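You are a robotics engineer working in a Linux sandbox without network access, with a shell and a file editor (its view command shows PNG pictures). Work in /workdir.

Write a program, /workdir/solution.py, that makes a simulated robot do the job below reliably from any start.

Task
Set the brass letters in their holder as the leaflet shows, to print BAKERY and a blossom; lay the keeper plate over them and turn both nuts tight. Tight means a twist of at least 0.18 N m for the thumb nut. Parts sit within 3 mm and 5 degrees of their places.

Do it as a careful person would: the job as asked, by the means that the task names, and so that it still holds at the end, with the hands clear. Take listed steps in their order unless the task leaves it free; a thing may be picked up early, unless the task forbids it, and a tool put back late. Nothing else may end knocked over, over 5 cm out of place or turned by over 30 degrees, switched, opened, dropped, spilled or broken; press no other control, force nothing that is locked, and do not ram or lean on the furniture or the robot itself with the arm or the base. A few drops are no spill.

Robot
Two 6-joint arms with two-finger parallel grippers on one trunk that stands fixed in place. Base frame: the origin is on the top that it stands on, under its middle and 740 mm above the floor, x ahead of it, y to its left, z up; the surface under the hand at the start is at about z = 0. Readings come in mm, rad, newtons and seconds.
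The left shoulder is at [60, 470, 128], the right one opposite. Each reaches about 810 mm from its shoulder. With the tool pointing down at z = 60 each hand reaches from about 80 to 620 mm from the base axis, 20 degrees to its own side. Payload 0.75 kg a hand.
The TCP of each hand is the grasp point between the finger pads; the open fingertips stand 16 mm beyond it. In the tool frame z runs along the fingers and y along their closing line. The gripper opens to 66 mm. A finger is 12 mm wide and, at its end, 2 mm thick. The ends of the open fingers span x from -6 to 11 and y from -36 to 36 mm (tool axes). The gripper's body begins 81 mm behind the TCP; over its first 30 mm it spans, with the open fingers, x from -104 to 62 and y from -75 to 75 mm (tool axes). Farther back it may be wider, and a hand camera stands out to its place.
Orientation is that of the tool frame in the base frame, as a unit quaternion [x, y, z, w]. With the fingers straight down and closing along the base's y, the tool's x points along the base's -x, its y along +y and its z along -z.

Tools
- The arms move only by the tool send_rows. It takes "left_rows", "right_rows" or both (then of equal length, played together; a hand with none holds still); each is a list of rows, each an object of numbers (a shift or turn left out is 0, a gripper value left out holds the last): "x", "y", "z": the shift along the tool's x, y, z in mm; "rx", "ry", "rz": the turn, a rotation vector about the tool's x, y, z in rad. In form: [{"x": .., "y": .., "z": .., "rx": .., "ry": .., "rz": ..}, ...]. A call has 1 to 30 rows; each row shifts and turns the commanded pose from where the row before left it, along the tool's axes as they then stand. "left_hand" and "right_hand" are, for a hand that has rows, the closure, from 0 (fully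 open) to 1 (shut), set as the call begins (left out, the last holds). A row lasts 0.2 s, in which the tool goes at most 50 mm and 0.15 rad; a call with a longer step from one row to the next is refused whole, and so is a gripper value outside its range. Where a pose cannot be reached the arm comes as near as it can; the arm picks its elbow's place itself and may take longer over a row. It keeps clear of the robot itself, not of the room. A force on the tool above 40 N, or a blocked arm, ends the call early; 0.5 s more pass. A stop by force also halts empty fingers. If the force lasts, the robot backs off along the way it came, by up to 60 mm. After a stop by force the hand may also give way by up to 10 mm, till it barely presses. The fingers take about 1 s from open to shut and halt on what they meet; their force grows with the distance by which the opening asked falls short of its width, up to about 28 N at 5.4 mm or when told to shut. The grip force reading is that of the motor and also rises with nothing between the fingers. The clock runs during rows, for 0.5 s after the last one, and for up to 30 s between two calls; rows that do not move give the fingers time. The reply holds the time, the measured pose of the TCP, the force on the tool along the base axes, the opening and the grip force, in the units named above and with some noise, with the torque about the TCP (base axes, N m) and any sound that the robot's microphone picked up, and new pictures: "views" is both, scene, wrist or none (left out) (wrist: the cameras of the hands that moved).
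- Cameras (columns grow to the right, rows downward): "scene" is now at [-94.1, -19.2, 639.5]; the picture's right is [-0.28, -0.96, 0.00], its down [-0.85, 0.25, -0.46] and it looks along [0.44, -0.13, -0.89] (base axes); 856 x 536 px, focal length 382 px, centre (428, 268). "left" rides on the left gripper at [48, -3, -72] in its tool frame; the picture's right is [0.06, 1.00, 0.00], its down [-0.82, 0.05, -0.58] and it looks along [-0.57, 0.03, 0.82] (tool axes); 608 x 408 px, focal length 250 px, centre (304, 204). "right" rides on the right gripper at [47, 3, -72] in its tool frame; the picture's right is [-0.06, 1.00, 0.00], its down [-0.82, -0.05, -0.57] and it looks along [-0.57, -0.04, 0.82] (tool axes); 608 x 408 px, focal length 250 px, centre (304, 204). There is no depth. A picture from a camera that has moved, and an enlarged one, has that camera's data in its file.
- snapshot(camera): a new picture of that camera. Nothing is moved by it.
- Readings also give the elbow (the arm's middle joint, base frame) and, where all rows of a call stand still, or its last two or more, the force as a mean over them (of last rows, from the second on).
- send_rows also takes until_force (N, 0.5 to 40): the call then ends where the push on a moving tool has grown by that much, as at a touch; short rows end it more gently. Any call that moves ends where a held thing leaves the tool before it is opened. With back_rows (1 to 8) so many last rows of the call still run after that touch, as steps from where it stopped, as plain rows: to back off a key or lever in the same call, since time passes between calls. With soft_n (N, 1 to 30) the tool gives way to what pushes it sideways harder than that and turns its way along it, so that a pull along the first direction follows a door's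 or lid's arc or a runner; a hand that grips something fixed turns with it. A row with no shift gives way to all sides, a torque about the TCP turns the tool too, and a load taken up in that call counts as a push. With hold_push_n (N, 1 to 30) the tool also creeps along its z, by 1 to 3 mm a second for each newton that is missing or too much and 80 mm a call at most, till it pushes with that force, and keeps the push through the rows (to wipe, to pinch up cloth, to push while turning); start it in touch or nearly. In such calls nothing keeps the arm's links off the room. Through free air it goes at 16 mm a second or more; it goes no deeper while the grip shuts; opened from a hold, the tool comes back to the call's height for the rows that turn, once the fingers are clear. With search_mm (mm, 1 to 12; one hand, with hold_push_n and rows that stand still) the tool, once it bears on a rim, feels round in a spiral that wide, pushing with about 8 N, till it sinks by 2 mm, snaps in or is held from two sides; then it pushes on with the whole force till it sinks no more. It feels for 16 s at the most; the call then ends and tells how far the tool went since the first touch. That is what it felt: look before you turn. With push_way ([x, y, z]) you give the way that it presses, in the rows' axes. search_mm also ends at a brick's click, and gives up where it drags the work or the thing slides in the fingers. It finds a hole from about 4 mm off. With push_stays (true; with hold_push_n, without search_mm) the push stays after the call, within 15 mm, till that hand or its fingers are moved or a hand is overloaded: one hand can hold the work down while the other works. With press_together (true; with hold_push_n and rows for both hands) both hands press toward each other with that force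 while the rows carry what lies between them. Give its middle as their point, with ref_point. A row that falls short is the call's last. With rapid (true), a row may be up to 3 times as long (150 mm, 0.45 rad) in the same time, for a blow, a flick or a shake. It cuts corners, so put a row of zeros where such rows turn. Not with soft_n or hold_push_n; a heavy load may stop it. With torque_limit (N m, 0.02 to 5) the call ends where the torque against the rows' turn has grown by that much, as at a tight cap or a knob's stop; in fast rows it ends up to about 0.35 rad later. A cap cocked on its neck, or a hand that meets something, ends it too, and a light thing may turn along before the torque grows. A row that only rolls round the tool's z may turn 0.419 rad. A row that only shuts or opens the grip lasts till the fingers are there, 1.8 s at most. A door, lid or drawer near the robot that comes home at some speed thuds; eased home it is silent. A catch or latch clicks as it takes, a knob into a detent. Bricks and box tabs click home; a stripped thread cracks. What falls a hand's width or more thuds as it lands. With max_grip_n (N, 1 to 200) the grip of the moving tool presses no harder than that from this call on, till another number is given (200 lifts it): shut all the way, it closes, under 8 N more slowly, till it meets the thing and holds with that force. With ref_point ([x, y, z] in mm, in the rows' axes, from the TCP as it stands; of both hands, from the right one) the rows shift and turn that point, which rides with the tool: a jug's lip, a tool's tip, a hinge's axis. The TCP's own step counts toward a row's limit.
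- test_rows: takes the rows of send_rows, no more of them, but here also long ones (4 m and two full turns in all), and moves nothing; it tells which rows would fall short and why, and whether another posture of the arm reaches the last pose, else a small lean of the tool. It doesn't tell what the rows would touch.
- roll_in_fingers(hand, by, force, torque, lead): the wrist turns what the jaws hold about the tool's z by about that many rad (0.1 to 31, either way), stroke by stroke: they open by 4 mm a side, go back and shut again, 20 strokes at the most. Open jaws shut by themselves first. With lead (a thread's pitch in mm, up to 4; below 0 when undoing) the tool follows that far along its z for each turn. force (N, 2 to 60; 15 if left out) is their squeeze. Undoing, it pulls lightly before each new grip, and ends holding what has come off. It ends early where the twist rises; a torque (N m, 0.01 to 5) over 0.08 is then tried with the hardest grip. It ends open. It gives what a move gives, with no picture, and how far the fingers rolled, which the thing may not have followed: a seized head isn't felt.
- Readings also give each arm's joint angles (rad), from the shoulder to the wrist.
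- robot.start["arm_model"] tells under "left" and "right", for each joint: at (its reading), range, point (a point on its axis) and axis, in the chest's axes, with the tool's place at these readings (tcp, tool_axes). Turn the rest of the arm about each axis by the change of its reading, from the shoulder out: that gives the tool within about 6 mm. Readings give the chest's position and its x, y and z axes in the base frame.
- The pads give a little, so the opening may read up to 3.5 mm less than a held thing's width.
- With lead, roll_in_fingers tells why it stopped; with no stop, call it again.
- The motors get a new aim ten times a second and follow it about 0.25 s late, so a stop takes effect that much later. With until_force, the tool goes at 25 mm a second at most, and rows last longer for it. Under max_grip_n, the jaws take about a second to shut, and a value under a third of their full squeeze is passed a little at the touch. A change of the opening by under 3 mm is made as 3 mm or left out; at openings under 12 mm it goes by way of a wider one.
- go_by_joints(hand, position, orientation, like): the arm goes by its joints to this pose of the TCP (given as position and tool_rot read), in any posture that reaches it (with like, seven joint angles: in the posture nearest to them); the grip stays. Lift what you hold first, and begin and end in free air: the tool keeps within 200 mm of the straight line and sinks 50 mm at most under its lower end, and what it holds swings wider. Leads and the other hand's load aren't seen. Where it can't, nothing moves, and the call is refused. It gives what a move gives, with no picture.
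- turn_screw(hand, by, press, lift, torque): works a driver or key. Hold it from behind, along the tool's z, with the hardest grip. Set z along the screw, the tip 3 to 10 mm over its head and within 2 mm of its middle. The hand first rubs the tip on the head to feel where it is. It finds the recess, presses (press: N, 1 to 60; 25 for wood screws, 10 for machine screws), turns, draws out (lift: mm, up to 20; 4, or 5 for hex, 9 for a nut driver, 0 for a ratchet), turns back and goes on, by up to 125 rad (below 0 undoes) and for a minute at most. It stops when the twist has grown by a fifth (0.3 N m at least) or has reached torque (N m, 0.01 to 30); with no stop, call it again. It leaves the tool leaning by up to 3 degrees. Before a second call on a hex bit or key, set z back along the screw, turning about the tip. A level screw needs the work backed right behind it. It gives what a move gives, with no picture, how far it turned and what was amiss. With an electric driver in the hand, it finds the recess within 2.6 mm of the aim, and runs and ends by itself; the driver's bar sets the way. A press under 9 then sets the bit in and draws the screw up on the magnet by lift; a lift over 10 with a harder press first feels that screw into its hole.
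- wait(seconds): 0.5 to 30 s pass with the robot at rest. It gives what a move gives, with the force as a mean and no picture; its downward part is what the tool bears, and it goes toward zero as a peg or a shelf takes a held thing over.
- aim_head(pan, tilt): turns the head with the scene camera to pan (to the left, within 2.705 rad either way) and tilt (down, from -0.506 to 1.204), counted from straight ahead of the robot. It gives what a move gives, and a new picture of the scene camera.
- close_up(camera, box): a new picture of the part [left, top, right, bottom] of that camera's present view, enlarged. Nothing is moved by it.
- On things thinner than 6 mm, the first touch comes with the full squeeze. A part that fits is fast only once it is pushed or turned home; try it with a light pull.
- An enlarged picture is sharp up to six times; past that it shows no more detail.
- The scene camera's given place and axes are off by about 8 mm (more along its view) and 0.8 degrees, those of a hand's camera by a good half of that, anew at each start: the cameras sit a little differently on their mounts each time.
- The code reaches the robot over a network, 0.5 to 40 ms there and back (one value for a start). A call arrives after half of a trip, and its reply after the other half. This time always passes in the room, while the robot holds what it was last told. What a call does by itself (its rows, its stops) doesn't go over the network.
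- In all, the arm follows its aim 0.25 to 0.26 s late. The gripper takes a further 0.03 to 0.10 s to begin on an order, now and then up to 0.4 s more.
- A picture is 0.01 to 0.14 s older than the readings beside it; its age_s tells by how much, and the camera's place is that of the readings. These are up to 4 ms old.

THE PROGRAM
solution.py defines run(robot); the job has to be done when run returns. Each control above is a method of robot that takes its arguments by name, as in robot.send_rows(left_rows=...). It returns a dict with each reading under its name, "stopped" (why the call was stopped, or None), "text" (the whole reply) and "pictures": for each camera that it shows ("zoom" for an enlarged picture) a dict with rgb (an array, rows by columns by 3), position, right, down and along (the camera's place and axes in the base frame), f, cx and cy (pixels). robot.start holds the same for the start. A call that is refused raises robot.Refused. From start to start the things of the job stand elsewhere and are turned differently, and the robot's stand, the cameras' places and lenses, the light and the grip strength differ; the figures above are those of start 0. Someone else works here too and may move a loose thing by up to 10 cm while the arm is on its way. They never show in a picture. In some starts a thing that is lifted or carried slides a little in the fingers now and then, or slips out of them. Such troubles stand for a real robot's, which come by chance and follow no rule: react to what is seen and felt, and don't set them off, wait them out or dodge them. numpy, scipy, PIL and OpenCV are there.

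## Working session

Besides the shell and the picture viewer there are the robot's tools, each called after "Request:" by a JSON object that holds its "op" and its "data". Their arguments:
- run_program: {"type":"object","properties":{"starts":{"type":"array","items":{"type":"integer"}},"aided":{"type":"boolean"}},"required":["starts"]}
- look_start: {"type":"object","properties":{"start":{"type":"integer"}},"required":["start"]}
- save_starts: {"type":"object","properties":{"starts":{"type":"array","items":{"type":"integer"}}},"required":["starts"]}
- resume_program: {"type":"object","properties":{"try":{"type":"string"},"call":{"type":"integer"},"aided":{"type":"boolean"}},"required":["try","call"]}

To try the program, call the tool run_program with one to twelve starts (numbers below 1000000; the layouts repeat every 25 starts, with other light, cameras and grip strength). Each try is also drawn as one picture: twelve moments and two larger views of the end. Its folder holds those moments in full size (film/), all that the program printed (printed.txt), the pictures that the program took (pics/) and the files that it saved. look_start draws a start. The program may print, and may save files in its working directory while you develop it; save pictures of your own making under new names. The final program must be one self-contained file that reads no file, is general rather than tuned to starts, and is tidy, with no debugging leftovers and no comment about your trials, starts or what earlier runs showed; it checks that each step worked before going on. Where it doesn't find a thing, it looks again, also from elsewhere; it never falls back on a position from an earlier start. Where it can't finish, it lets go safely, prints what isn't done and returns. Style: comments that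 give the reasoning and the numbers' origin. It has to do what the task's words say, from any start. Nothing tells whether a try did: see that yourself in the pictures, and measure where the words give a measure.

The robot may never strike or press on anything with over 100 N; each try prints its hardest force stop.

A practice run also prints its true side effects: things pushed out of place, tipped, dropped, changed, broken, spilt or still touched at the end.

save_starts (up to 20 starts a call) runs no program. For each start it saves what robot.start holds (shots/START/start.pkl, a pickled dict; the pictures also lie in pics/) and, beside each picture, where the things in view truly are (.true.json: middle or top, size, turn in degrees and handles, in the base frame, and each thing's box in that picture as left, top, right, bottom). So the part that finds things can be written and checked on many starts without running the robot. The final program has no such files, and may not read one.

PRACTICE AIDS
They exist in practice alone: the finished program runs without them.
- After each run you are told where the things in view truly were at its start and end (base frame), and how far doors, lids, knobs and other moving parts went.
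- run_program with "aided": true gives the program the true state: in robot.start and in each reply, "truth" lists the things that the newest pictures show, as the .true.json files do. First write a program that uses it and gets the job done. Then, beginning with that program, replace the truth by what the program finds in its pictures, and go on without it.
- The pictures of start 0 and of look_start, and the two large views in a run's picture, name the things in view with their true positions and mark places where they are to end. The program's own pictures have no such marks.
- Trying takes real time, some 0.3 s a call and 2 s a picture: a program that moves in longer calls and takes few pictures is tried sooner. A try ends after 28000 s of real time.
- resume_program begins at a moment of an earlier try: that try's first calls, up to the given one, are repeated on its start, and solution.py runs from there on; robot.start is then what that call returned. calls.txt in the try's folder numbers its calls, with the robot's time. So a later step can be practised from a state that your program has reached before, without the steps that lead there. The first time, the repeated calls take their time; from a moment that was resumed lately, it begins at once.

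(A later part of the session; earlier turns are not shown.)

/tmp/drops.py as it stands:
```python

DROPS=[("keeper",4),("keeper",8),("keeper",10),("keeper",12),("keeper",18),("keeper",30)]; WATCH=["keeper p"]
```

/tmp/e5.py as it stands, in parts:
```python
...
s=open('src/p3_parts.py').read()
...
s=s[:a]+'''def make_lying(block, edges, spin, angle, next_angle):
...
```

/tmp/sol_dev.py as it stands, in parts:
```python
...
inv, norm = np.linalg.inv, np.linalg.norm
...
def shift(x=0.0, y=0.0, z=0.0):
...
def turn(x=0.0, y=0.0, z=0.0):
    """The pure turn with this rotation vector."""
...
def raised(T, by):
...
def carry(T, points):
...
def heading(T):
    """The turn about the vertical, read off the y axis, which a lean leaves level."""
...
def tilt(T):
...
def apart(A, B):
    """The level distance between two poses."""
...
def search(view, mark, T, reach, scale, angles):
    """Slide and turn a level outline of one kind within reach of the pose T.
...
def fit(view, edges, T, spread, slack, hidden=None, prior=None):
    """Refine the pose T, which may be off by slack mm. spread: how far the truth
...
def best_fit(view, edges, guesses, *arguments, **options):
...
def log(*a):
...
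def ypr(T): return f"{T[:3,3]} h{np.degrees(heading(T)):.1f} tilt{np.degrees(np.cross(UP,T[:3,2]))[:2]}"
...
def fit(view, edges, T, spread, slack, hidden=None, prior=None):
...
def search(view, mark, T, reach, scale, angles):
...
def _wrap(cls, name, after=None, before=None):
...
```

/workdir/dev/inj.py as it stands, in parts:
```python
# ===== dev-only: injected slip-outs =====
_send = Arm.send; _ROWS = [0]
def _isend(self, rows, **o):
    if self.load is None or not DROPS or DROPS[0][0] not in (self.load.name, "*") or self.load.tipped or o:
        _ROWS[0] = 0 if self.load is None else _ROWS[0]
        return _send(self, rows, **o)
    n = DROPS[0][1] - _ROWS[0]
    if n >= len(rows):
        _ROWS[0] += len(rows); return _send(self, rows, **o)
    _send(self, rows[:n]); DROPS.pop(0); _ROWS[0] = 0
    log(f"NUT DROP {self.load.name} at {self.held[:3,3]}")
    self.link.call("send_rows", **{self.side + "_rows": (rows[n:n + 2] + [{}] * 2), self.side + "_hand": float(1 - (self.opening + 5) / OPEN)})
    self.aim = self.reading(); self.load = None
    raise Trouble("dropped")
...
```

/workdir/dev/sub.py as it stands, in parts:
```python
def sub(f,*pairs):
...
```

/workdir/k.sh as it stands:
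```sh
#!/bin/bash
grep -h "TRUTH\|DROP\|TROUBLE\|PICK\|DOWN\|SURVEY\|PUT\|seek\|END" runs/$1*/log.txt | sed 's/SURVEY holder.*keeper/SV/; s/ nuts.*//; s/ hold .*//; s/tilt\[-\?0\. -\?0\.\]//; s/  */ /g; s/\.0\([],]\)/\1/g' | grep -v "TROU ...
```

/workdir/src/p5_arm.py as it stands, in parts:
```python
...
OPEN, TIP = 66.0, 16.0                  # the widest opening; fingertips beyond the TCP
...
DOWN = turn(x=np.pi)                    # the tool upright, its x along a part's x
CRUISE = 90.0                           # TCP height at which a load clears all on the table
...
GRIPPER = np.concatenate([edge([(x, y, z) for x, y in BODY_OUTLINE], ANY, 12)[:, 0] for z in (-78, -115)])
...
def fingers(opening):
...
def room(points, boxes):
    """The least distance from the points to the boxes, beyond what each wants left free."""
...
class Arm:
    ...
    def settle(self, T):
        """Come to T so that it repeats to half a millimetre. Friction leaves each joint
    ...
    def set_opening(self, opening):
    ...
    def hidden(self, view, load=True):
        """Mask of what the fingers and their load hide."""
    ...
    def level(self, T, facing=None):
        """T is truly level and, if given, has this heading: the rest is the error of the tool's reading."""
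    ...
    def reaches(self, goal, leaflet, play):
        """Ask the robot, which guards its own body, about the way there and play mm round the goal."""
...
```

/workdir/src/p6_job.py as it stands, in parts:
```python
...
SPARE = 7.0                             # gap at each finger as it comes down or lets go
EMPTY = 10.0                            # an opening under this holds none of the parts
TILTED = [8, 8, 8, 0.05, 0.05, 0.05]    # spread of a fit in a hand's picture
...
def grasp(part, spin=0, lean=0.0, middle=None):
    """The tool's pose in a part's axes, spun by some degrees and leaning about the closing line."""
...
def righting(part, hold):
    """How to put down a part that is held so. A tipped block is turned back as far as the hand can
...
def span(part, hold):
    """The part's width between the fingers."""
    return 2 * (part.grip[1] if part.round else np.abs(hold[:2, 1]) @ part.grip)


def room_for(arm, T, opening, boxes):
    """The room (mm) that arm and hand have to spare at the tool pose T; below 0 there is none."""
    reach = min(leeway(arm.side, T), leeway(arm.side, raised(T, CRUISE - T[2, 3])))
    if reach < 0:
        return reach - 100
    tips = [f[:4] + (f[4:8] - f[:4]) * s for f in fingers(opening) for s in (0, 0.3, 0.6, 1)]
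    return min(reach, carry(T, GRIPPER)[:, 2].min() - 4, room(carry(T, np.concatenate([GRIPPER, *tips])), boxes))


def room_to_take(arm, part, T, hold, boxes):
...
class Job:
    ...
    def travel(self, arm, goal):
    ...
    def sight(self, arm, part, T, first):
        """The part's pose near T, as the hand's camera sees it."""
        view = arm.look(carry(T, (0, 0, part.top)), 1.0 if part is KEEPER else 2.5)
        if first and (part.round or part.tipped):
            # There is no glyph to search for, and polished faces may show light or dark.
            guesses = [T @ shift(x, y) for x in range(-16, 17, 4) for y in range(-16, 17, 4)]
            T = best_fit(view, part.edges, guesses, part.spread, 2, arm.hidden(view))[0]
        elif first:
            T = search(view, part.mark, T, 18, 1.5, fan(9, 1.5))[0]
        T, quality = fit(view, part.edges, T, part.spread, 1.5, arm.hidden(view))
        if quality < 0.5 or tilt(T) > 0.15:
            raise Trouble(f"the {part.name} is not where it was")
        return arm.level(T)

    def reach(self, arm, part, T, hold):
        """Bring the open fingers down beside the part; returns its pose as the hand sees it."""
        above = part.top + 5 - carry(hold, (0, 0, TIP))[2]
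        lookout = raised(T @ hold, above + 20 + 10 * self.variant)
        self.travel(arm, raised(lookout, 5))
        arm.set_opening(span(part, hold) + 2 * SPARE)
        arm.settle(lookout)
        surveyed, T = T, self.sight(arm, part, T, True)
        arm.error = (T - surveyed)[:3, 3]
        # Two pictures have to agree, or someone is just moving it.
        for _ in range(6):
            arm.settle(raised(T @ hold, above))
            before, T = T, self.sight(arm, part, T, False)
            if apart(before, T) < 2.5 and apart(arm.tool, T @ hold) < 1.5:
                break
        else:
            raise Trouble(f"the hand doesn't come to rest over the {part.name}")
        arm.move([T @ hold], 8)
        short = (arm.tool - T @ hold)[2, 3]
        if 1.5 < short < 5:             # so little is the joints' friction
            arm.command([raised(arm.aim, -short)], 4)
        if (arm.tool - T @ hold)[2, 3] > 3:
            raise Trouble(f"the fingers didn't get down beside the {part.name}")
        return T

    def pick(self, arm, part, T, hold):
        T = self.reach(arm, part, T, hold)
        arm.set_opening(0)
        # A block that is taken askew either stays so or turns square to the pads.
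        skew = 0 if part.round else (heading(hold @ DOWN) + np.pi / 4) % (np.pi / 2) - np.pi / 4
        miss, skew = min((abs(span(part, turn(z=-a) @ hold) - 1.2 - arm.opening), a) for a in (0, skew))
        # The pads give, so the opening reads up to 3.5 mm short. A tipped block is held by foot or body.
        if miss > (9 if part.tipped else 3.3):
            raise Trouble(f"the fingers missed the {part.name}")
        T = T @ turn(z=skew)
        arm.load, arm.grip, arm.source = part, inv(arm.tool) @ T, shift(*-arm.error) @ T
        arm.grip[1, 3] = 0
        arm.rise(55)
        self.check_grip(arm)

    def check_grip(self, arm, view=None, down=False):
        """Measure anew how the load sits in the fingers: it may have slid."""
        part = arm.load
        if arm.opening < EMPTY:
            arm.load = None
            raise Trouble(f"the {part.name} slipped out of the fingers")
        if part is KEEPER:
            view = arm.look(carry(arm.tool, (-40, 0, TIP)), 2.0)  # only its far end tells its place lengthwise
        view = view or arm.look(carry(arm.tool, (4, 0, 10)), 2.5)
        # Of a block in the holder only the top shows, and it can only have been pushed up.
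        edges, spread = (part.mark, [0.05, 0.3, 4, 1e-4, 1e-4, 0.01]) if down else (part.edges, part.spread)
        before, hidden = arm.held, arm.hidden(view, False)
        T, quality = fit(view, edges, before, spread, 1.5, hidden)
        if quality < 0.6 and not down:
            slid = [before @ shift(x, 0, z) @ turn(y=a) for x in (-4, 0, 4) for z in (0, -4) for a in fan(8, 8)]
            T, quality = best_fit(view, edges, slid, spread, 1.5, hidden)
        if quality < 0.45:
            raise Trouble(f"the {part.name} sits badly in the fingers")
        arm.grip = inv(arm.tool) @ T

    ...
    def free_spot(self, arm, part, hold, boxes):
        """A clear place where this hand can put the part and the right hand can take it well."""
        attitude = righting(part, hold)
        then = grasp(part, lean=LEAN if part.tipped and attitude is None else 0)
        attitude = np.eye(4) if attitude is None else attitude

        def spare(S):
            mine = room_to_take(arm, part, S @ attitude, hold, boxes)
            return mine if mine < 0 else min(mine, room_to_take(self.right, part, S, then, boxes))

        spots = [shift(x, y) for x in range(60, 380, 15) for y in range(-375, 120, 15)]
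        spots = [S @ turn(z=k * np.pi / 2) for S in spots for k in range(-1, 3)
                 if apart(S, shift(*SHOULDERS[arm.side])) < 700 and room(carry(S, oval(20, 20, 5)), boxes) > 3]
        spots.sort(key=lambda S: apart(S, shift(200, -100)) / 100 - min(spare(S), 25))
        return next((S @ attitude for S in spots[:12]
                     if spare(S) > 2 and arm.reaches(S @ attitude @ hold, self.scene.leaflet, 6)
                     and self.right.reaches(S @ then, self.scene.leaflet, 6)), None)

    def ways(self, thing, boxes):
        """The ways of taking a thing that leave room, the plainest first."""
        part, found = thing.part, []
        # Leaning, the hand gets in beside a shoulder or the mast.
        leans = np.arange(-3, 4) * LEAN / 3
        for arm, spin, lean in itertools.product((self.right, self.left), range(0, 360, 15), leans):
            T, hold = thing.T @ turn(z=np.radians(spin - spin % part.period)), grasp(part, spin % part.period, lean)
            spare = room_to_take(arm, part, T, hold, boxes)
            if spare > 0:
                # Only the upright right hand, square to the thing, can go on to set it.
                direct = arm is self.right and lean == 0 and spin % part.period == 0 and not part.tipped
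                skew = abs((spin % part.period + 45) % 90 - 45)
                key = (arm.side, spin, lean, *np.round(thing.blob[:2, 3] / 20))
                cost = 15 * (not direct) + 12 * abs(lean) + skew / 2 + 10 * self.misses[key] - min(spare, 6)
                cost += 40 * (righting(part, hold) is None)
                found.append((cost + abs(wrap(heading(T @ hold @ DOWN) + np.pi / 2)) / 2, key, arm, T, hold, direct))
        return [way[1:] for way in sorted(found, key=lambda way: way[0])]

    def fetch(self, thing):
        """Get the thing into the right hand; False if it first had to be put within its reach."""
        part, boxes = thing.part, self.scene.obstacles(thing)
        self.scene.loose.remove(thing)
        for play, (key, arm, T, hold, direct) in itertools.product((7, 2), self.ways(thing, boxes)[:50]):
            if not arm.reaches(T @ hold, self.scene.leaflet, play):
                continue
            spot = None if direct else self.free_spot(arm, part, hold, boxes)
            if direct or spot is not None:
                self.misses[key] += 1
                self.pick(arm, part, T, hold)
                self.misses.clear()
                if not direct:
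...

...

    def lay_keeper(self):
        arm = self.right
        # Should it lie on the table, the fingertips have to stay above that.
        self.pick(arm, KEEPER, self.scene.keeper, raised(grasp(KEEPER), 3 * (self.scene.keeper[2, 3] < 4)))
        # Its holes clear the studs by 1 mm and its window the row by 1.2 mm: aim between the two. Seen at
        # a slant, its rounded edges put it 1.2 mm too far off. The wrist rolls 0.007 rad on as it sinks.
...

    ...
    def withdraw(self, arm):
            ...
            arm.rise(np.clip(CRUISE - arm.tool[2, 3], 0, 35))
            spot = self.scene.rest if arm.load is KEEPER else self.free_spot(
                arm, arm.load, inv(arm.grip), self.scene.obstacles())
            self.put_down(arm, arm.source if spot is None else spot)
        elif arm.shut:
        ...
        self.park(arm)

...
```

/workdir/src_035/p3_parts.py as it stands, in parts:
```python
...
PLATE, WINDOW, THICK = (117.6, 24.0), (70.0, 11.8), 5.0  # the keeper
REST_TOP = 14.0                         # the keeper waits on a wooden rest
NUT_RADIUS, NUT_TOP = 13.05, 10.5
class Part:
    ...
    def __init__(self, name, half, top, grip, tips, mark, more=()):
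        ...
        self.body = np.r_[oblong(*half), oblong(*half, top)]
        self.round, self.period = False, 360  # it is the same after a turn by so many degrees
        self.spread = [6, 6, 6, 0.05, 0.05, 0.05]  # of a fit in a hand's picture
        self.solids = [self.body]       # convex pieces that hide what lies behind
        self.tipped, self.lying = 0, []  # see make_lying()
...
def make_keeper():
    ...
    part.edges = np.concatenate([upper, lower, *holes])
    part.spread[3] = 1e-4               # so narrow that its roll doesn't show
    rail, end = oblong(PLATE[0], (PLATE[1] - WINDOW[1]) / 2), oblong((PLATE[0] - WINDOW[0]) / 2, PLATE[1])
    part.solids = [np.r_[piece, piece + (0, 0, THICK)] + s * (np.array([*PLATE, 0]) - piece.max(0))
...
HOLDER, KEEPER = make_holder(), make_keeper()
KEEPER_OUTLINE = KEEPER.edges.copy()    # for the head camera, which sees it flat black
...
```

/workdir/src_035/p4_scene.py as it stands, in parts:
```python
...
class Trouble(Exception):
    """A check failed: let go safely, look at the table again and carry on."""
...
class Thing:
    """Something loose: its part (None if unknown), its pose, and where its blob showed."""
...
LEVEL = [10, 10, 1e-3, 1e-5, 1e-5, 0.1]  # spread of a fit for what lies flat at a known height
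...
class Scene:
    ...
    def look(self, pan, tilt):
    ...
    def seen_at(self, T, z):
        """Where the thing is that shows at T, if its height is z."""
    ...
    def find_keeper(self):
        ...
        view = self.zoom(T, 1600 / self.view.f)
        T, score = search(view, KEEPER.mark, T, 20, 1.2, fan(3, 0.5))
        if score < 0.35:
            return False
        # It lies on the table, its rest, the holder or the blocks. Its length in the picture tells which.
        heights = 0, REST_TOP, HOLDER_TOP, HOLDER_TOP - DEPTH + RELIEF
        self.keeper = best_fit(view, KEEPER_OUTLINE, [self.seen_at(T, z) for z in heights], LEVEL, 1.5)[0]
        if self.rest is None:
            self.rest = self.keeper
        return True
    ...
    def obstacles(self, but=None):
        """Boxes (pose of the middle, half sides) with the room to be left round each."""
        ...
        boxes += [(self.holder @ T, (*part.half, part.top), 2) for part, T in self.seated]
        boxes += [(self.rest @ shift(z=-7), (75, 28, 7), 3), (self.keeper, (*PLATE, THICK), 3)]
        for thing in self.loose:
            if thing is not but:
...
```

View /workdir/pics/a.png

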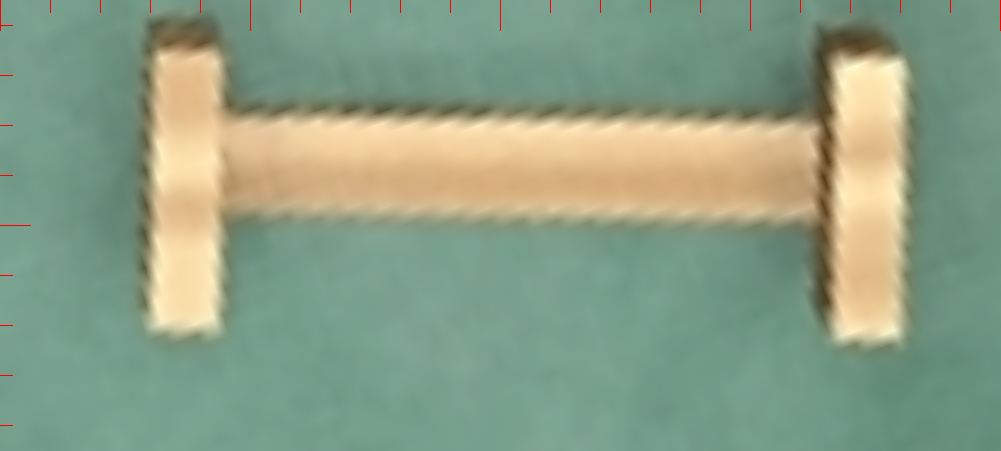

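```bash
cd /workdir && cp -r src src_041 && python3 - <<'E'
exec(open('dev/sub.py').read())
sub('src/p3_parts.py',
'''        self.round, self.period = False, 360  # it is the same after a turn by so many degrees
''','''        self.round, self.period = False, 360  # it is the same after a turn by so many degrees
        self.spins, self.handles = range(0, 360, 15), [(0, 0, 0)]  # how and where it may be taken
''',
'''    part.spread[3] = 1e-4               # so narrow that its roll doesn't show
''','''    part.spread[3] = 1e-4               # so narrow that its roll hardly shows
    # If it lies close beside something, it is taken off its middle, or by one rail through the window.
    part.period, part.spins = 180, (0, 180)
    part.handles = list(itertools.product((0, -25, 25, -50, 50), (0, -RAIL, RAIL), (0, 3)))
''',
'''REST_TOP = 14.0 ''','''RAIL = (PLATE[1] + WINDOW[1]) / 2       # the middle of the strips beside its window
REST_TOP = 14.0 ''')
sub('src/p4_scene.py',
'''        T, score = search(view, KEEPER.mark, T, 20, 1.2, fan(3, 0.5))
        if score < 0.35:
            return False
''','''        T = search(view, KEEPER.mark, T, 20, 1.2, fan(3, 0.5))[0]
''',
'''        self.keeper = best_fit(view, KEEPER_OUTLINE, [self.seen_at(T, z) for z in heights], LEVEL, 1.5)[0]
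        if self.rest is None:
''','''        level, quality = best_fit(view, KEEPER_OUTLINE, [self.seen_at(T, z) for z in heights], LEVEL, 1.5)
        # Or it fell and leans on something.
        guesses = [self.seen_at(T, z) @ turn(x=a) @ turn(y=b)
                   for z in (8, 20, 32) for a in fan(24, 8) for b in fan(6, 6)]
        leaning, better = best_fit(view, KEEPER_OUTLINE, guesses, [10, 10, 10, 0.1, 0.1, 0.1], 2)
        self.q = quality, better, level, leaning
        if max(quality, better) < 0.4:
            return False
        self.keeper = leaning if better > quality + 0.1 else level
        if self.rest is None:
''',
'''        boxes += [(self.rest @ shift(z=-7), (75, 28, 7), 3), (self.keeper, (*PLATE, THICK), 3)]
''','''        # The rest: two bars, joined by a low strip.
        boxes += [(self.rest @ shift(x, 0, -7), (7, 28, 7), 3) for x in (68, -68)]
        boxes.append((self.rest @ shift(z=-11.5), (68, 10, 2.5), 2))
        if but is None or but.part is not KEEPER:
            boxes.append((self.keeper, (*PLATE, THICK), 3))
''')
sub('src/p6_job.py',
'''EMPTY = 10.0 ''','''EMPTY = 7.0  ''',
'''    """The part's width between the fingers."""
''','''    """The part's width between the fingers."""
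    if part is KEEPER and abs(hold[1, 3]) > RAIL / 2:
        return PLATE[1] - WINDOW[1]
''',
'''    tips = [f[:4] + (f[4:8] - f[:4]) * s for f in fingers(opening) for s in (0, 0.3, 0.6, 1)]
    return min(reach, carry(T, GRIPPER)[:, 2].min() - 4, room(carry(T, np.concatenate([GRIPPER, *tips])), boxes))
''','''    tips = [f[:4] + (f[4:8] - f[:4]) * s for f in fingers(opening) for s in (0, 0.3, 0.6, 1)]
    body, tips = carry(T, GRIPPER), carry(T, np.concatenate(tips))
    return min(reach, body[:, 2].min() - 4, room(np.r_[body, tips], boxes)) if tips[:, 2].min() > 0 else -1
''',
'''        view = arm.look(carry(T, (0, 0, part.top)), 1.0 if part is KEEPER else 2.5)
''','''        view = arm.look(carry(T, (0, 0, part.top)), 1.0 if part is KEEPER else 2.5)
        lean = tilt(T)                  # of a keeper that fell
''',
'''        if quality < 0.5 or tilt(T) > 0.15:
            raise Trouble(f"the {part.name} is not where it was")
        return arm.level(T)
''','''        if quality < 0.5 or abs(tilt(T) - lean) > 0.15:
            raise Trouble(f"the {part.name} is not where it was")
        return T if lean > 0.01 else arm.level(T)
''',
'''        arm.grip[1, 3] = 0
''','''        arm.grip[1, 3] = inv(hold)[1, 3]  # the fingers centre it
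''',
'''        attitude = righting(part, hold)
        then =''','''        if part is KEEPER:
            spots = [self.scene.rest @ turn(z=a) for a in (0, np.pi)]
            return next((S for S in spots if room_to_take(arm, part, S, hold, boxes) > 0
                         and arm.reaches(S @ hold, self.scene.leaflet, 6)), None)
        attitude = righting(part, hold)
        then =''',
'''        for arm, spin, lean in itertools.product((self.right, self.left), range(0, 360, 15), leans):
            T, hold = thing.T @ turn(z=np.radians(spin - spin % part.period)), grasp(part, spin % part.period, lean)
''','''        for arm, spin, lean, at in itertools.product((self.right, self.left), part.spins, leans, part.handles):
            T = thing.T @ turn(z=np.radians(spin - spin % part.period))
            hold = shift(*at) @ grasp(part, spin % part.period, lean)
''',
'''                direct = arm is self.right and lean == 0 and spin % part.period == 0 and not part.tipped
                skew = abs((spin % part.period + 45) % 90 - 45)
                key = (arm.side, spin, lean, *np.round(thing.blob[:2, 3] / 20))
                cost = 15 * (not direct) + 12 * abs(lean) + skew / 2 + 10 * self.misses[key] - min(spare, 6)
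                cost += 40 * (righting(part, hold) is None)
''','''                direct = arm is self.right and not any((lean, spin % part.period, *at[:2], part.tipped, tilt(T) > 0.01))
                skew = abs((spin % part.period + 45) % 90 - 45)
                key = (arm.side, spin, lean, at, *np.round(thing.blob[:2, 3] / 20))
                cost = 15 * (not direct) + 12 * abs(lean) + skew / 2 + 10 * self.misses[key] - min(spare, 6)
                cost += norm(np.multiply(at, (0.1, 0.3, 1))) + 40 * (righting(part, hold) is None)
''',
'''        self.scene.loose.remove(thing)
''','''        self.scene.loose = [other for other in self.scene.loose if other is not thing]
''',
'''        arm = self.right
        # Should it lie on the table, the fingertips have to stay above that.
        self.pick(arm, KEEPER, self.scene.keeper, raised(grasp(KEEPER), 3 * (self.scene.keeper[2, 3] < 4)))
''','''        if not self.fetch(Thing(KEEPER, self.scene.keeper, self.scene.keeper)):
            return
        arm = self.right
''',
'''            spot = self.scene.rest if arm.load is KEEPER else self.free_spot(
                arm, arm.load, inv(arm.grip), self.scene.obstacles())
''','''            boxes = self.scene.obstacles(Thing(arm.load, arm.source, arm.source))
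            spot = self.free_spot(arm, arm.load, inv(arm.grip), boxes)
''')
E
cat >> dev/inj.py <<'E'
_wrap(Scene, "find_keeper", lambda s, r: log(f"TRUTH kq {s.q[0]:.2f} {s.q[1]:.2f} {ypr(s.q[3])}"))
E
grep -n "DROP\|PICK\| move\| settle" runs/041_start53/log.txt | sed -n 1,30p | cut -c1-130
```

```text
11:[17 t553] PICK right keeper [279.4 -21.   14. ] h-74.0 tilt[-0. -0.] hold [-4.3  0.  14. ] r[-0.  0.  0.]
12:[18 t569]  move right [278.2 -16.8  65. ] err [ 9.1 -1.8  3.2] r[-0.5 -1.2 -0.5] F[0.5 1.8 2.7]
14:[20 t573]  settle right [278.2 -16.8  60. ] err [10.2 -2.8  2.3] r[-0.4 -1.1 -0.8] lead [-10.2   2.8  -2.3] F[0.3 1.6 2.3]
18:[22 t575]  settle right [280.4 -20.   39.4] err [-0.3  0.2  0.7] r[-0.2 -0.  -0.3] lead [-9.9  2.5 -3. ] F[0.9 0.9 2.3]
21:[24 t576]  move right [280.2 -19.1  27.2] err [-0.5  0.4 -0.1] r[-0.1 -0.1  0.4] F[0.1 1.2 2.5]
23:[26 t580]  move right [279.2 -19.4  80.5] err [ -3.6  -6.2 -21.9] r[-2.4  1.2  0.6] F[-0.4 -1.1 -4.5]
26:[27 t580] NUT DROP keeper at [276.8 -30.3  46.5]
29:[30 t584]  move right [272.8 -30.5 118.4] err [-9.5  2.1 -3.8] r[0.4 0.9 1. ] F[ 0.3 -0.8 -2.9]
30:[31 t590]  move right [ 270. -470.  220.] err [-11.4   4.5  -8. ] r[3.4 1.7 2.2] F[-1.3  0.2 -3.1]
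35:[35 t591] PICK right keeper [274.  -28.2  14. ] h-71.7 tilt[-0. -0.] hold [-4.3  0.  14. ] r[-0.  0.  0.]
36:[36 t599]  move right [272.6 -24.1  75. ] err [-8.3  7.3 15.5] r[2.6 0.3 1. ] F[0.5 1.7 2.9]
38:[38 t603]  settle right [272.6 -24.1  70. ] err [-8.4  7.7 14.4] r[2.6 0.5 0.9] lead [ -1.5  -5.2 -17.4] F[1.3 0.5 3. ]
42:[40 t606]  settle right [275.5 -26.4  39.3] err [0.6 1.6 0.3] r[-0.1 -0.1 -0. ] lead [ -2.1  -6.8 -17.7] F[0.2 2.7 2.8]
45:[42 t608]  settle right [274.6 -26.7  39.4] err [ 0.5  0.7 -0.5] r[ 0.1 -0.2  0. ] lead [ -2.2  -6.8 -17.1] F[1.2 1.1 1.6]
48:[44 t609]  move right [274.8 -26.8  27.2] err [0.  0.9 0.6] r[-0.1  0.   0.1] F[1.6 1.1 1.7]
50:[46 t612]  move right [274.7 -26.1  82. ] err [ -3.7  -7.5 -19. ] r[-2.3  1.3  0.3] F[-0.1 -0.1 -4. ]
53:[48 t614] NUT DROP keeper at [226.5 -70.   64.7]
56:[51 t618]  move right [181.  -93.5 124.2] err [ -4.5 -11.5 -22.5] r[-2.8  1.  -0.2] F[-0.4 -0.9 -3.4]
57:[52 t623]  move right [ 270. -470.  220.] err [ -9.6  -7.9 -25.5] r[-0.2  2.   0.3] F[-0.9 -0.1 -3.5]
62:[57 t624] PICK right keeper [226.6 -68.4   0. ] h-82.5 tilt[-0.  0.] hold [-4.3  0.  17. ] r[-0.  0.  0.]
63:[58 t633]  move right [226.  -64.2  71. ] err [-2.1 -6.1 -8.7] r[-0.9  0.4 -0.7] F[0.4 1.7 2.3]
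65:[60 t636]  settle right [226.  -64.2  66. ] err [-0.9 -6.6 -9.8] r[-0.9  0.9 -1. ] lead [-1.3 -0.1 -7.3] F[ 0.3 -0.4  1.5]
69:[62 t639]  settle right [226.6 -48.2  23.8] err [-0.1  0.9  1.1] r[-0.  -0.2 -0. ] lead [-1.3 -1.  -8.4] F[0.4 1.  2. ]
72:[64 t641]  settle right [227.9 -55.6  28.9] err [0.1 0.5 0.6] r[0.3 0.  0.2] lead [-1.4 -1.1 -8.4] F[-0.3  1.6  1.3]
75:[66 t643]  settle right [227.8 -68.7  35.1] err [-0.4 -0.  -0.7] r[-0.2 -0.1  0.1] lead [-0.9 -0.7 -7.4] F[1.3 1.2 1.2]
78:[68 t644]  move right [226.8 -68.5  25.5] err [0.2 0.4 1.5] r[ 0.3 -0.1  0.2] F[1.  0.9 1.9]
80:[71 t648]  move right [226.6 -68.1  79.9] err [ -3.   -7.5 -14.8] r[-1.8  0.9  0.1] F[ 0.4 -1.5 -5. ]
83:[73 t650] NUT DROP keeper at [ 158.1 -111.2   64.7]
86:[76 t654]  move right [ 158.8 -108.1  126.7] err [ -1.3  -5.7 -12.8] r[-1.9  0.5  0.5] F[-0.1 -0.1 -3.2]
87:[77 t660]  move right [ 270. -470.  220.] err [ -5.7  -0.9 -13. ] r[0.  1.3 1.6] F[-1.2 -0.7 -3.6]
```

```bash
cd /workdir && python3 - <<'E'
exec(open('dev/sub.py').read())
sub('src/p6_job.py',
'''            return next((S for S in spots if room_to_take(arm, part, S, hold, boxes) > 0
                         and arm.reaches(S @ hold, self.scene.leaflet, 6)), None)
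''','''            return next((S for S in spots if arm.reaches(S @ hold, self.scene.leaflet, 6)), None)
''',
'''            boxes = self.scene.obstacles(Thing(arm.load, arm.source, arm.source))
            spot = self.free_spot(arm, arm.load, inv(arm.grip), boxes)
''','''            spot = self.free_spot(arm, arm.load, inv(arm.grip), self.scene.obstacles())
''')
s=open('dev/inj.py').read()
s=s.replace('''    if self.load is None or not DROPS''','''    if self.load is None or not _DIRECT[0] or not DROPS''').replace("_send = Arm.send;","_DIRECT = [False]; _send = Arm.send;")
s+='''
_wrap(Job, "pick", before=lambda s, arm, part, T, hold: _DIRECT.__setitem__(0, sys._getframe(3).f_locals.get("direct", True)))
def _stop(s, *a):
    if not DROPS and STOP(s): raise SystemExit
STOP = lambda s: False
_wrap(Job, "step", before=_stop)
'''
open('dev/inj.py','w').write(s)
E
cat > inj.sh <<'E'
#!/bin/bash
# ./inj.sh '[("keeper",5)]' '["keeper"]' ['stop expr']
echo "
DROPS=$1; WATCH=$2; STOP=lambda s: ${3:-False}" > /tmp/drops.py; ./build.sh dev dev/inj.py /tmp/drops.py
E
./inj.sh '[("keeper",n) for n in (12,10,11,13,9,15,20,30)]' '["keeper"]' 's.scene.covered'
```

```text
1553 lines
```

Request:
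{"op": "resume_program", "data": {"try": "039_start53", "call": 339, "aided": true}}

```text
start 53: the program ran to its end; ended at 852 s after 198 calls; force stops 0; side effects: none; picture: runs/042_start53/film.png
truly, at the start (base frame, mm): letter b block middle [119.0, 116.0, 12.0], turned 108.0 degrees; letter a block middle [3.0, -226.0, 12.0], turned 71.0 degrees; letter k block middle [22.0, 157.0, 12.0], turned 43.0 degrees; letter e block middle [-11.0, 82.0, 12.0], turned -155.0 degrees; letter r block middle [327.0, -312.0, 12.0], turned -68.0 degrees; letter y block middle [172.0, 279.0, 12.0], turned -60.0 degrees; blossom block middle [29.0, -117.0, 12.0], turned -109.0 degrees; keeper plate middle [278.0, -21.0, 17.0], turned -74.0 degrees; thumb nut middle [241.0, 178.0, 5.0], turned -80.0 degrees; thumb nut middle [245.0, -207.0, 5.0], turned -68.0 degrees; leaflet middle [490.0, -179.0, 133.0], turned -84.0 degrees; keeper rest middle [278.0, -21.0, 7.0], turned -74.0 degrees; type holder middle [160.0, -110.0, 20.0], turned -90.0 degrees; letter p block middle [70.0, 80.0, 12.0], turned -86.0 degrees; letter f block middle [80.0, -380.0, 12.0], turned -85.0 degrees; gold foil reel middle [560.0, -440.0, 50.0], turned 90.0 degrees
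truly, at the end (base frame, mm): letter b block middle [159.0, -171.0, 26.0], turned -90.0 degrees; letter a block middle [159.0, -152.0, 26.0], turned -90.0 degrees; letter k block middle [159.0, -131.0, 26.0], turned -90.0 degrees; letter e block middle [159.0, -112.0, 26.0], turned -90.0 degrees; letter r block middle [159.0, -93.0, 26.0], turned -90.0 degrees; letter y block middle [159.0, -73.0, 26.0], turned -90.0 degrees; blossom block middle [159.0, -53.0, 26.0], turned 90.0 degrees; keeper plate middle [178.0, -101.0, 32.0], turned -89.0 degrees; thumb nut middle [241.0, 178.0, 5.0], turned -80.0 degrees; thumb nut middle [252.0, -208.0, 5.0], turned -69.0 degrees; cake slice blank right side middle [217.0, 643.0, 1.0], turned to -0.0 degrees (shut 90.0, open 0.0); letter f block middle [80.0, -380.0, 12.0], turned -85.0 degrees; cake slice blank right ear middle [109.0, 610.0, 1.0], turned to -0.0 degrees (shut 107.0, open 0.0); cake slice blank middle [207.0, 700.0, 1.0], turned -90.0 degrees; silver foil reel middle [540.0, -520.0, 30.0], turned 90.0 degrees; gold foil reel middle [560.0, -440.0, 50.0], turned 90.0 degrees
truly, parts that move: cake slice blank right side turns from 90 (shut) to 0 (open) degrees: -0 at the start, -0 to -0 on the way, -0 at the end; cake slice blank right ear turns from 107 (shut) to 0 (open) degrees: -0 at the start, -0 to -0 on the way, -0 at the end
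Trying again: dropped.
Trying again: the keeper is not where it was.
Trying again: the keeper is not where it was.
Trying again: the fingers missed the keeper.
Trying again: the keeper is not where it was.
Trying again: dropped.
Trying again: the keeper is not where it was.
Trying again: the keeper is not where it was.
Trying again: the keeper is not where it was.
Trying again: dropped.
Trying again: dropped.
Trying again: no hand can get at the keeper.
Not done: lay the keeper on, tighten the right nut, tighten the left nut
```

```bash
cd /workdir && ./k.sh 042 70 130; grep -n "fit.* sight \|search sight" runs/042*/log.txt | cut -c1-100 | head -30
```

```text
[7 t550] TRUTH keeper p [278, -21, 17] y-74.0 t0
[8 t550] TRUTH kq 0.67 0.67 [278.4 -20.9 15.6] h-74.0 tilt[-0.2 0.4]
[17 t550] SV [279.4 -21. 14. ] h-74.0 cov False
[18 t550] PICK right keeper [279.4 -21. 14. ] h-74.0 
[31 t581] NUT DROP keeper at [187.8 -88.8 66.1]
[36 t592] TRUTH keeper p [215, -87, 11] y-89.0 t20
[37 t592] TRUTH kq 0.45 0.66 [211.5 -86.8 11.1] h-90.4 tilt[-1. 12.7]
[39 t592] SV [211.5 -86.8 11.1] h-90.4 tilt[-1. 12.7] cov False
[41 t592] PICK right keeper [211.5 -86.8 11.1] h-90.4 tilt[-1. 12.7]
[45 t605] TROUBLE the keeper is not where it was
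[47 t611] TRUTH keeper p [215, -87, 11] y-89.0 t20
[48 t611] TRUTH kq 0.45 0.62 [194. -87.8 38.7] h-89.5 tilt[ -3.4 -26.6]
[51 t611] SV [194. -87.8 38.7] h-89.5 tilt[ -3.4 -26.6] cov False
[53 t611] PICK right keeper [194. -87.8 38.7] h-89.5 tilt[ -3.4 -26.6]
[61 t634] TRUTH keeper p [215, -87, 11] y-89.0 t20
[62 t634] TRUTH kq 0.45 0.64 [193.9 -87.8 38.8] h-89.5 tilt[ -3.3 -26.6]
[64 t634] SV [193.9 -87.8 38.8] h-89.5 tilt[ -3.3 -26.6] cov False
[66 t634] PICK right keeper [193.9 -87.8 38.8] h-89.5 tilt[ -3.3 -26.6]
[76 t654] TROUBLE the fingers missed the keeper
[80 t664] TRUTH keeper p [215, -87, 11] y-89.0 t20
[81 t664] TRUTH kq 0.45 0.63 [193.9 -87.9 38.9] h-89.5 tilt[ -2.9 -26.6]
[83 t664] SV [193.9 -87.9 38.9] h-89.5 tilt[ -2.9 -26.6] cov False
[85 t664] PICK right keeper [193.9 -87.9 38.9] h-89.5 tilt[ -2.9 -26.6]
[89 t677] TROUBLE the keeper is not where it was
[91 t683] TRUTH keeper p [215, -87, 11] y-89.0 t20
[92 t683] TRUTH kq 0.45 0.66 [211.4 -86.7 11.3] h-90.1 tilt[-0.7 12.7]
[94 t683] SV [211.4 -86.7 11.3] h-90.1 tilt[-0.7 12.7] cov False
[96 t683] PICK right keeper [211.4 -86.7 11.3] h-90.1 tilt[-0.7 12.7]
[106 t702] PUT right [279.4 -21. 14. ] h-74.0 
[107 t704] NUT DROP keeper at [260.6 -49.8 73.4]
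[112 t716] TRUTH keeper p [252, -50, 12] y-74.0 t23
[113 t716] TRUTH kq 0.42 0.67 [233.6 -42.5 40.8] h-73.7 tilt[ 2.3 -7.6]
[117 t716] SV [233.6 -42.5 40.8] h-73.7 tilt[ 2.3 -7.6] cov False
[119 t716] PICK right keeper [233.6 -42.5 40.8] h-73.7 tilt[ 2.3 -7.6]
[125 t737] TRUTH keeper p [252, -50, 12] y-74.0 t23
[126 t737] TRUTH kq 0.43 0.67 [233.5 -42.5 40.9] h-73.7 tilt[ 2.4 -7.6]
[127 t737] SV [233.5 -42.5 40.9] h-73.7 tilt[ 2.4 -7.6] cov False
[129 t737] PICK right keeper [233.5 -42.5 40.9] h106.3 tilt[ 2.4 -7.6]
[135 t755] TRUTH keeper p [252, -50, 12] y-74.0 t23
[136 t755] TRUTH kq 0.42 0.67 [244.5 -49.7 25. ] h-72.4 tilt[ 8.4 -12. ]
[138 t755] SV [244.5 -49.7 25. ] h-72.4 tilt[ 8.4 -12. ] cov False
[140 t755] PICK right keeper [244.5 -49.7 25. ] h-72.4 tilt[ 8.4 -12. ]
[146 t774] TRUTH keeper p [252, -50, 12] y-74.0 t23
[147 t774] TRUTH kq 0.42 0.67 [244.3 -49.7 25.4] h-72.4 tilt[ 8.5 -11.7]
[151 t774] SV [244.3 -49.7 25.4] h-72.4 tilt[ 8.5 -11.7] cov False
[153 t774] PICK right keeper [244.3 -49.7 25.4] h-72.4 tilt[ 8.5 -11.7]
[170 t803] NUT DROP keeper at [290.1 -29.5 38.9]
[175 t814] TRUTH keeper p [290, -26, 17] y-77.0 t0
[176 t814] TRUTH kq 0.66 0.68 [289.8 -25.5 15.4] h-76.9 tilt[-0.2 0.3]
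[178 t814] SV [290.6 -25.4 14. ] h-76.8 tilt[-0. 0.] cov False
[179 t814] PICK right keeper [290.6 -25.4 14. ] h-76.8 tilt[-0. 0.]
[190 t838] NUT DROP keeper at [ 176.4 -102.7 69.7]
[195 t848] TRUTH keeper p [178, -101, 32] y-89.0 t40
[196 t848] TRUTH kq 0.29 0.42 [ 157.7 -113. 3.7] h-96.2 tilt[-6.7 20.9]
[198 t848] SV [ 157.7 -113. 3.7] h-96.2 tilt[-6.7 20.9] cov False
[198 t848] TROUBLE no hand can get at the keeper
[198 t848] END cpu 65.737730468
16:[22 t570]   search sight s0.48 d [10.7  2.   0. ] r[-0. -0.  3.]
17:[22 t570]   fit1 sight q0.94 d [-5.9 -0.1 -1.7] r[-0.  -1.3 -0.2]
20:[24 t572]   fit2 sight q0.96 d [-0.8 -0.3  0.7] r[ 0.  -0.4  0. ]
23:[26 t574]   fit3 sight q0.95 d [0.1 0.1 0.3] r[ 0.  -0.1 -0. ]
44:[45 t605]   search sight s0.19 d [3.3 2.7 0. ] r[0.  0.  1.5]
45:[45 t605]   fit5 sight q0.41 d [5.7 0.6 8.6] r[ 0.  -2.3  0.2]
57:[57 t625]   search sight s0.21 d [-4.7  8.7 -0. ] r[ 0. -0.  3.]
58:[57 t625]   fit6 sight q0.73 d [-0.2 -1.2 -6.2] r[ 0.   3.  -0.6]
60:[59 t627]   fit7 sight q0.48 d [-0.2 -0.9 -2.2] r[ 0.  -3.5  1.9]
72:[70 t647]   search sight s0.16 d [-16.    5.3  -0. ] r[-0.  -0.   1.5]
73:[70 t647]   fit8 sight q0.77 d [-0.4  0.3 -1.1] r[0.  2.2 1.1]
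75:[72 t649]   fit9 sight q0.55 d [ 0.9 -0.5 -4.2] r[ 0.  -0.4 -0.1]
77:[74 t651]   fit10 sight q0.51 d [-0.2 -0.3 -1.1] r[-0.   0.5  0. ]
93:[89 t677]   search sight s0.16 d [1.3 7.3 0. ] r[-0.  -0.   4.5]
94:[89 t677]   fit11 sight q0.44 d [ 0.  -0.4 -5.6] r[ 0.  -1.5 -0.5]
106:[100 t696]   search sight s0.21 d [6.  7.3 0. ] r[ 0. -0.  3.]
107:[100 t696]   fit12 sight q0.73 d [-5.   0.   4.5] r[-0.  -4.7 -0.1]
109:[102 t698]   fit13 sight q0.80 d [-0.9  0.7 -3.7] r[0.  1.9 0.6]
130:[123 t730]   search sight s0.15 d [ 8.7  7.3 -0. ] r[ 0. -0.  3.]
131:[123 t730]   fit15 sight q0.43 d [ 1.6 -1.7  3.6] r[-0.   0.2 -0.1]
143:[133 t748]   search sight s0.19 d [18.7 -9.3  0. ] r[-0.   0.   1.5]
144:[133 t748]   fit16 sight q0.46 d [5.3 2.  4.5] r[0.  1.1 0.8]
156:[144 t768]   search sight s0.25 d [ 4.   3.3 -0. ] r[ 0. -0.  3.]
157:[144 t768]   fit17 sight q0.49 d [ 1.4  0.8 -8.3] r[-0.  -2.1 -1.1]
169:[157 t789]   search sight s0.26 d [17.3  5.3  0. ] r[-0.  -0.   1.5]
170:[157 t789]   fit18 sight q0.53 d [-3.3  1.7 -8. ] r[-0.   1.6  1.2]
172:[159 t791]   fit19 sight q0.68 d [-7.1  0.6 -8.9] r[ 0.  -3.6 -0.6]
174:[161 t793]   fit20 sight q0.83 d [-3.9  1.5 -1.8] r[ 0.  -2.4 -0.5]
176:[163 t795]   fit21 sight q0.85 d [ 0.3 -0.2  0.7] r[ 0.  -0.3 -0.1]
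198:[183 t829]   search sight s0.54 d [3.3 2.  0. ] r[-0. -0.  3.]
```

```bash
cd /workdir && python3 - <<'E'
import glob,re
for f in sorted(glob.glob('runs/*/log.txt')):
    L=open(f).read().split('\n')
    if any('DROP' in l for l in L): continue
    n=0;last=None;out=[]
    for l in L:
        if ' PICK ' in l: n+=1; last=l.split()[4]
        if 'TROUBLE' in l and ('left the tool' in l or 'slipped' in l or 'leaves' in l or 'sits badly' in l): out.append((n,last,l.split('TROUBLE')[1][-22:]))
    if out: print(f.split('/')[1],n,out)
E
```

```text
016_start0 2 [(2, 'nut', 's badly in the fingers')]
017_start0 13 [(12, 'keeper', 's badly in the fingers'), (13, 'keeper', 's badly in the fingers'), (13, 'keeper', 's now the measured one')]
017_start4 21 [(12, 'keeper', 's badly in the fingers')]
018_start0 7 [(6, 'keeper', 's now the measured one')]
022_start15 17 [(13, 'nut', 's now the measured one')]
029_start2 16 [(16, 'nut', 's now the measured one')]
029_start3 12 [(12, 'Y', 's now the measured one')]
029_start4 16 [(16, 'nut', 's now the measured one')]
029_start7 16 [(16, 'nut', 's now the measured one')]
030_start3 7 [(4, 'keeper', 's now the measured one')]
032_start6 6 [(4, 'K', 'ld thing left the tool'), (5, 'K', 'ld thing left the tool')]
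034_start15 17 [(4, 'A', 'ld thing left the tool'), (7, 'K', 'ld thing left the tool')]
035_start67 17 [(5, 'K', 's badly in the fingers'), (5, 'K', 'ld thing left the tool')]
039_start56 17 [(16, 'nut', 'ld thing left the tool')]
039_start65 17 [(8, 'R', 'ld thing left the tool')]
039_start72 18 [(5, 'A', 'ld thing left the tool')]
```

```bash
cd /workdir && python3 - <<'E'
exec(open('dev/sub.py').read())
sub('src/p4_scene.py',
'''        T = search(view, KEEPER.mark, T, 20, 1.2, fan(3, 0.5))[0]
''','''        T, score = search(view, KEEPER.mark, T, 20, 1.2, fan(3, 0.5))
        self.q = score
        if score < 0.15:
            return False
''',
'''        level, quality = best_fit(view, KEEPER_OUTLINE, [self.seen_at(T, z) for z in heights], LEVEL, 1.5)
        # Or it fell and leans on something.
        guesses = [self.seen_at(T, z) @ turn(x=a) @ turn(y=b)
                   for z in (8, 20, 32) for a in fan(24, 8) for b in fan(6, 6)]
        leaning, better = best_fit(view, KEEPER_OUTLINE, guesses, [10, 10, 10, 0.1, 0.1, 0.1], 2)
        self.q = quality, better, level, leaning
        if max(quality, better) < 0.4:
            return False
        self.keeper = leaning if better > quality + 0.1 else level
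''','''        self.keeper = best_fit(view, KEEPER_OUTLINE, [self.seen_at(T, z) for z in heights], LEVEL, 1.5)[0]
''')
sub('src/p6_job.py',
'''        lookout = raised(T @ hold, above + 20 + 10 * self.variant)
''','''        lookout = T @ raised(hold, above + 20 + 10 * self.variant)
''',
'''            arm.settle(raised(T @ hold, above))
            before, T = T, self.sight(arm, part, T, False)
            if apart(before, T) < 2.5 and apart(arm.tool, T @ hold) < 1.5:
''','''            arm.settle(T @ raised(hold, above))
            before, T = T, self.sight(arm, part, T, False)
            if apart(before, T) < 2.5 and apart(inv(T) @ arm.tool, hold) < 1.5:
''',
'''    def lay_keeper(self):
        if not self.fetch(Thing(KEEPER, self.scene.keeper, self.scene.keeper)):
            return
        arm = self.right
''','''    def examine_keeper(self, arm, T):
        """The pose of a keeper that fell. It may lean on something, which shows only from close by."""
        boxes = self.scene.obstacles()
        # From over one end, it shows whole between the open fingers.
        lookouts = [shift(*T[:2, 3], CRUISE + 10 * self.variant) @ turn(z=heading(T) + a) @ shift(x, y) @ DOWN
                    for y in (0, -40, 40) for x in (70, 30) for a in (0, np.pi)]
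        for lookout in lookouts:
            if room_for(arm, lookout, OPEN, boxes) > 0 and arm.reaches(lookout, self.scene.leaflet, 4):
                self.travel(arm, lookout)
                arm.set_opening(OPEN)
                view = arm.look(T[:3, 3], 1.0)
                planes = [self.scene.seen_at(T, z) @ turn(x=a) @ turn(y=b)
                          for z in (6, 18, 30) for a in fan(40, 10) for b in fan(6, 6)]
                guesses = [search(view, KEEPER.mark, plane, 25, 0.6, fan(6, 2))[0] for plane in planes]
                found, quality = best_fit(view, KEEPER.edges, guesses, [8, 8, 8, 0.1, 0.1, 0.1], 2, arm.hidden(view))
                self.ex = view, planes, found, quality
                if quality > 0.7:
                    return found if tilt(found) > 0.05 else arm.level(found)
        raise Trouble("the hand's camera doesn't make out how the keeper lies")

    def lay_keeper(self):
        arm, T, rest = self.right, self.scene.keeper, self.scene.rest
        if norm(carry(T, KEEPER.body) - carry(rest, KEEPER.body), axis=1).max() > 20:
            T = self.examine_keeper(arm, T)
        if not self.fetch(Thing(KEEPER, T, T)):
            return
''')
s=open('dev/inj.py').read()
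s=s.replace('''lambda s, r: log(f"TRUTH kq {s.q[0]:.2f} {s.q[1]:.2f} {ypr(s.q[3])}"))''','''lambda s, r: log(f"TRUTH ks {s.q:.2f}") if s.q < 0.45 else None)
_bf = best_fit
def best_fit(view, edges, guesses, *a, **k):
    R, q = _bf(view, edges, guesses, *a, **k)
    if sys._getframe(1).f_code.co_name == "examine_keeper":
        fit(view, edges, R, *a, **k); log(f"TRUTH examine fit{_N[0]} q{q:.2f} {ypr(R)}")
    return R, q''')
s=s.replace('''sys._getframe(3).f_locals.get("direct", True)''','''sys._getframe(2).f_locals.get("direct", True)''')
open('dev/inj.py','w').write(s)
E
sed -i 's/s\/ hold \.\*\/\/; /s\/ hold \\(\\[[^]]*\\]\\).*\/ H\\1\/; /' k.sh; cat k.sh
./inj.sh '[("keeper",n) for n in (12,10,11,13,9,15,20,30)]' '["keeper"]' 's.scene.covered'
```

```text
#!/bin/bash
grep -h "TRUTH\|DROP\|TROUBLE\|PICK\|DOWN\|SURVEY\|PUT\|seek\|END" runs/$1*/log.txt | sed 's/SURVEY holder.*keeper/SV/; s/ nuts.*//; s/ hold \(\[[^]]*\]\).*/ H\1/; s/tilt\[-\?0\. -\?0\.\]//; s/  */ /g; s/\.0\([],]\)/\1/g' | grep -v "TROUBLE dropped" | awk '{k=$0; sub(/^\[[^]]*\] /,"",k); if(k!=p[$3]) print; p[$3]=k}' | cut -c1-${3:-150} | head -${2:-50}
1576 lines
```

Request:
{"op": "resume_program", "data": {"try": "039_start53", "call": 339, "aided": true}}

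```text
start 53: the program ran to its end; ended at 1028 s after 339 calls; force stops 0; side effects: none; picture: runs/043_start53/film.png
truly, at the start (base frame, mm): letter b block middle [119.0, 116.0, 12.0], turned 108.0 degrees; letter a block middle [3.0, -226.0, 12.0], turned 71.0 degrees; letter k block middle [22.0, 157.0, 12.0], turned 43.0 degrees; letter e block middle [-11.0, 82.0, 12.0], turned -155.0 degrees; letter r block middle [327.0, -312.0, 12.0], turned -68.0 degrees; letter y block middle [172.0, 279.0, 12.0], turned -60.0 degrees; blossom block middle [29.0, -117.0, 12.0], turned -109.0 degrees; keeper plate middle [278.0, -21.0, 17.0], turned -74.0 degrees; thumb nut middle [241.0, 178.0, 5.0], turned -80.0 degrees; thumb nut middle [245.0, -207.0, 5.0], turned -68.0 degrees; leaflet middle [490.0, -179.0, 133.0], turned -84.0 degrees; keeper rest middle [278.0, -21.0, 7.0], turned -74.0 degrees; type holder middle [160.0, -110.0, 20.0], turned -90.0 degrees; letter p block middle [70.0, 80.0, 12.0], turned -86.0 degrees; letter f block middle [80.0, -380.0, 12.0], turned -85.0 degrees; gold foil reel middle [560.0, -440.0, 50.0], turned 90.0 degrees
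truly, at the end (base frame, mm): letter b block middle [159.0, -171.0, 26.0], turned -90.0 degrees; letter a block middle [159.0, -152.0, 26.0], turned -90.0 degrees; letter k block middle [159.0, -131.0, 26.0], turned -90.0 degrees; letter e block middle [159.0, -112.0, 26.0], turned -90.0 degrees; letter r block middle [159.0, -93.0, 26.0], turned -90.0 degrees; letter y block middle [159.0, -73.0, 26.0], turned -90.0 degrees; blossom block middle [159.0, -53.0, 26.0], turned 90.0 degrees; keeper plate middle [95.0, -103.0, 10.0], turned -88.0 degrees; thumb nut middle [241.0, 178.0, 5.0], turned -80.0 degrees; thumb nut middle [257.0, -210.0, 5.0], turned -68.0 degrees; cake slice blank right side middle [217.0, 643.0, 1.0], turned to -0.0 degrees (shut 90.0, open 0.0); letter f block middle [80.0, -380.0, 12.0], turned -85.0 degrees; cake slice blank right ear middle [109.0, 610.0, 1.0], turned to -0.0 degrees (shut 107.0, open 0.0); cake slice blank middle [207.0, 700.0, 1.0], turned -90.0 degrees; silver foil reel middle [540.0, -520.0, 30.0], turned 90.0 degrees; gold foil reel middle [560.0, -440.0, 50.0], turned 90.0 degrees
truly, parts that move: cake slice blank right side turns from 90 (shut) to 0 (open) degrees: -0 at the start, -0 to -0 on the way, -0 at the end; cake slice blank right ear turns from 107 (shut) to 0 (open) degrees: -0 at the start, -0 to -0 on the way, -0 at the end
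Trying again: dropped.
Trying again: dropped.
Trying again: dropped.
Trying again: dropped.
Trying again: dropped.
Trying again: the fingers missed the keeper.
Trying again: dropped.
Not done: lay the keeper on, tighten the right nut, tighten the left nut
```

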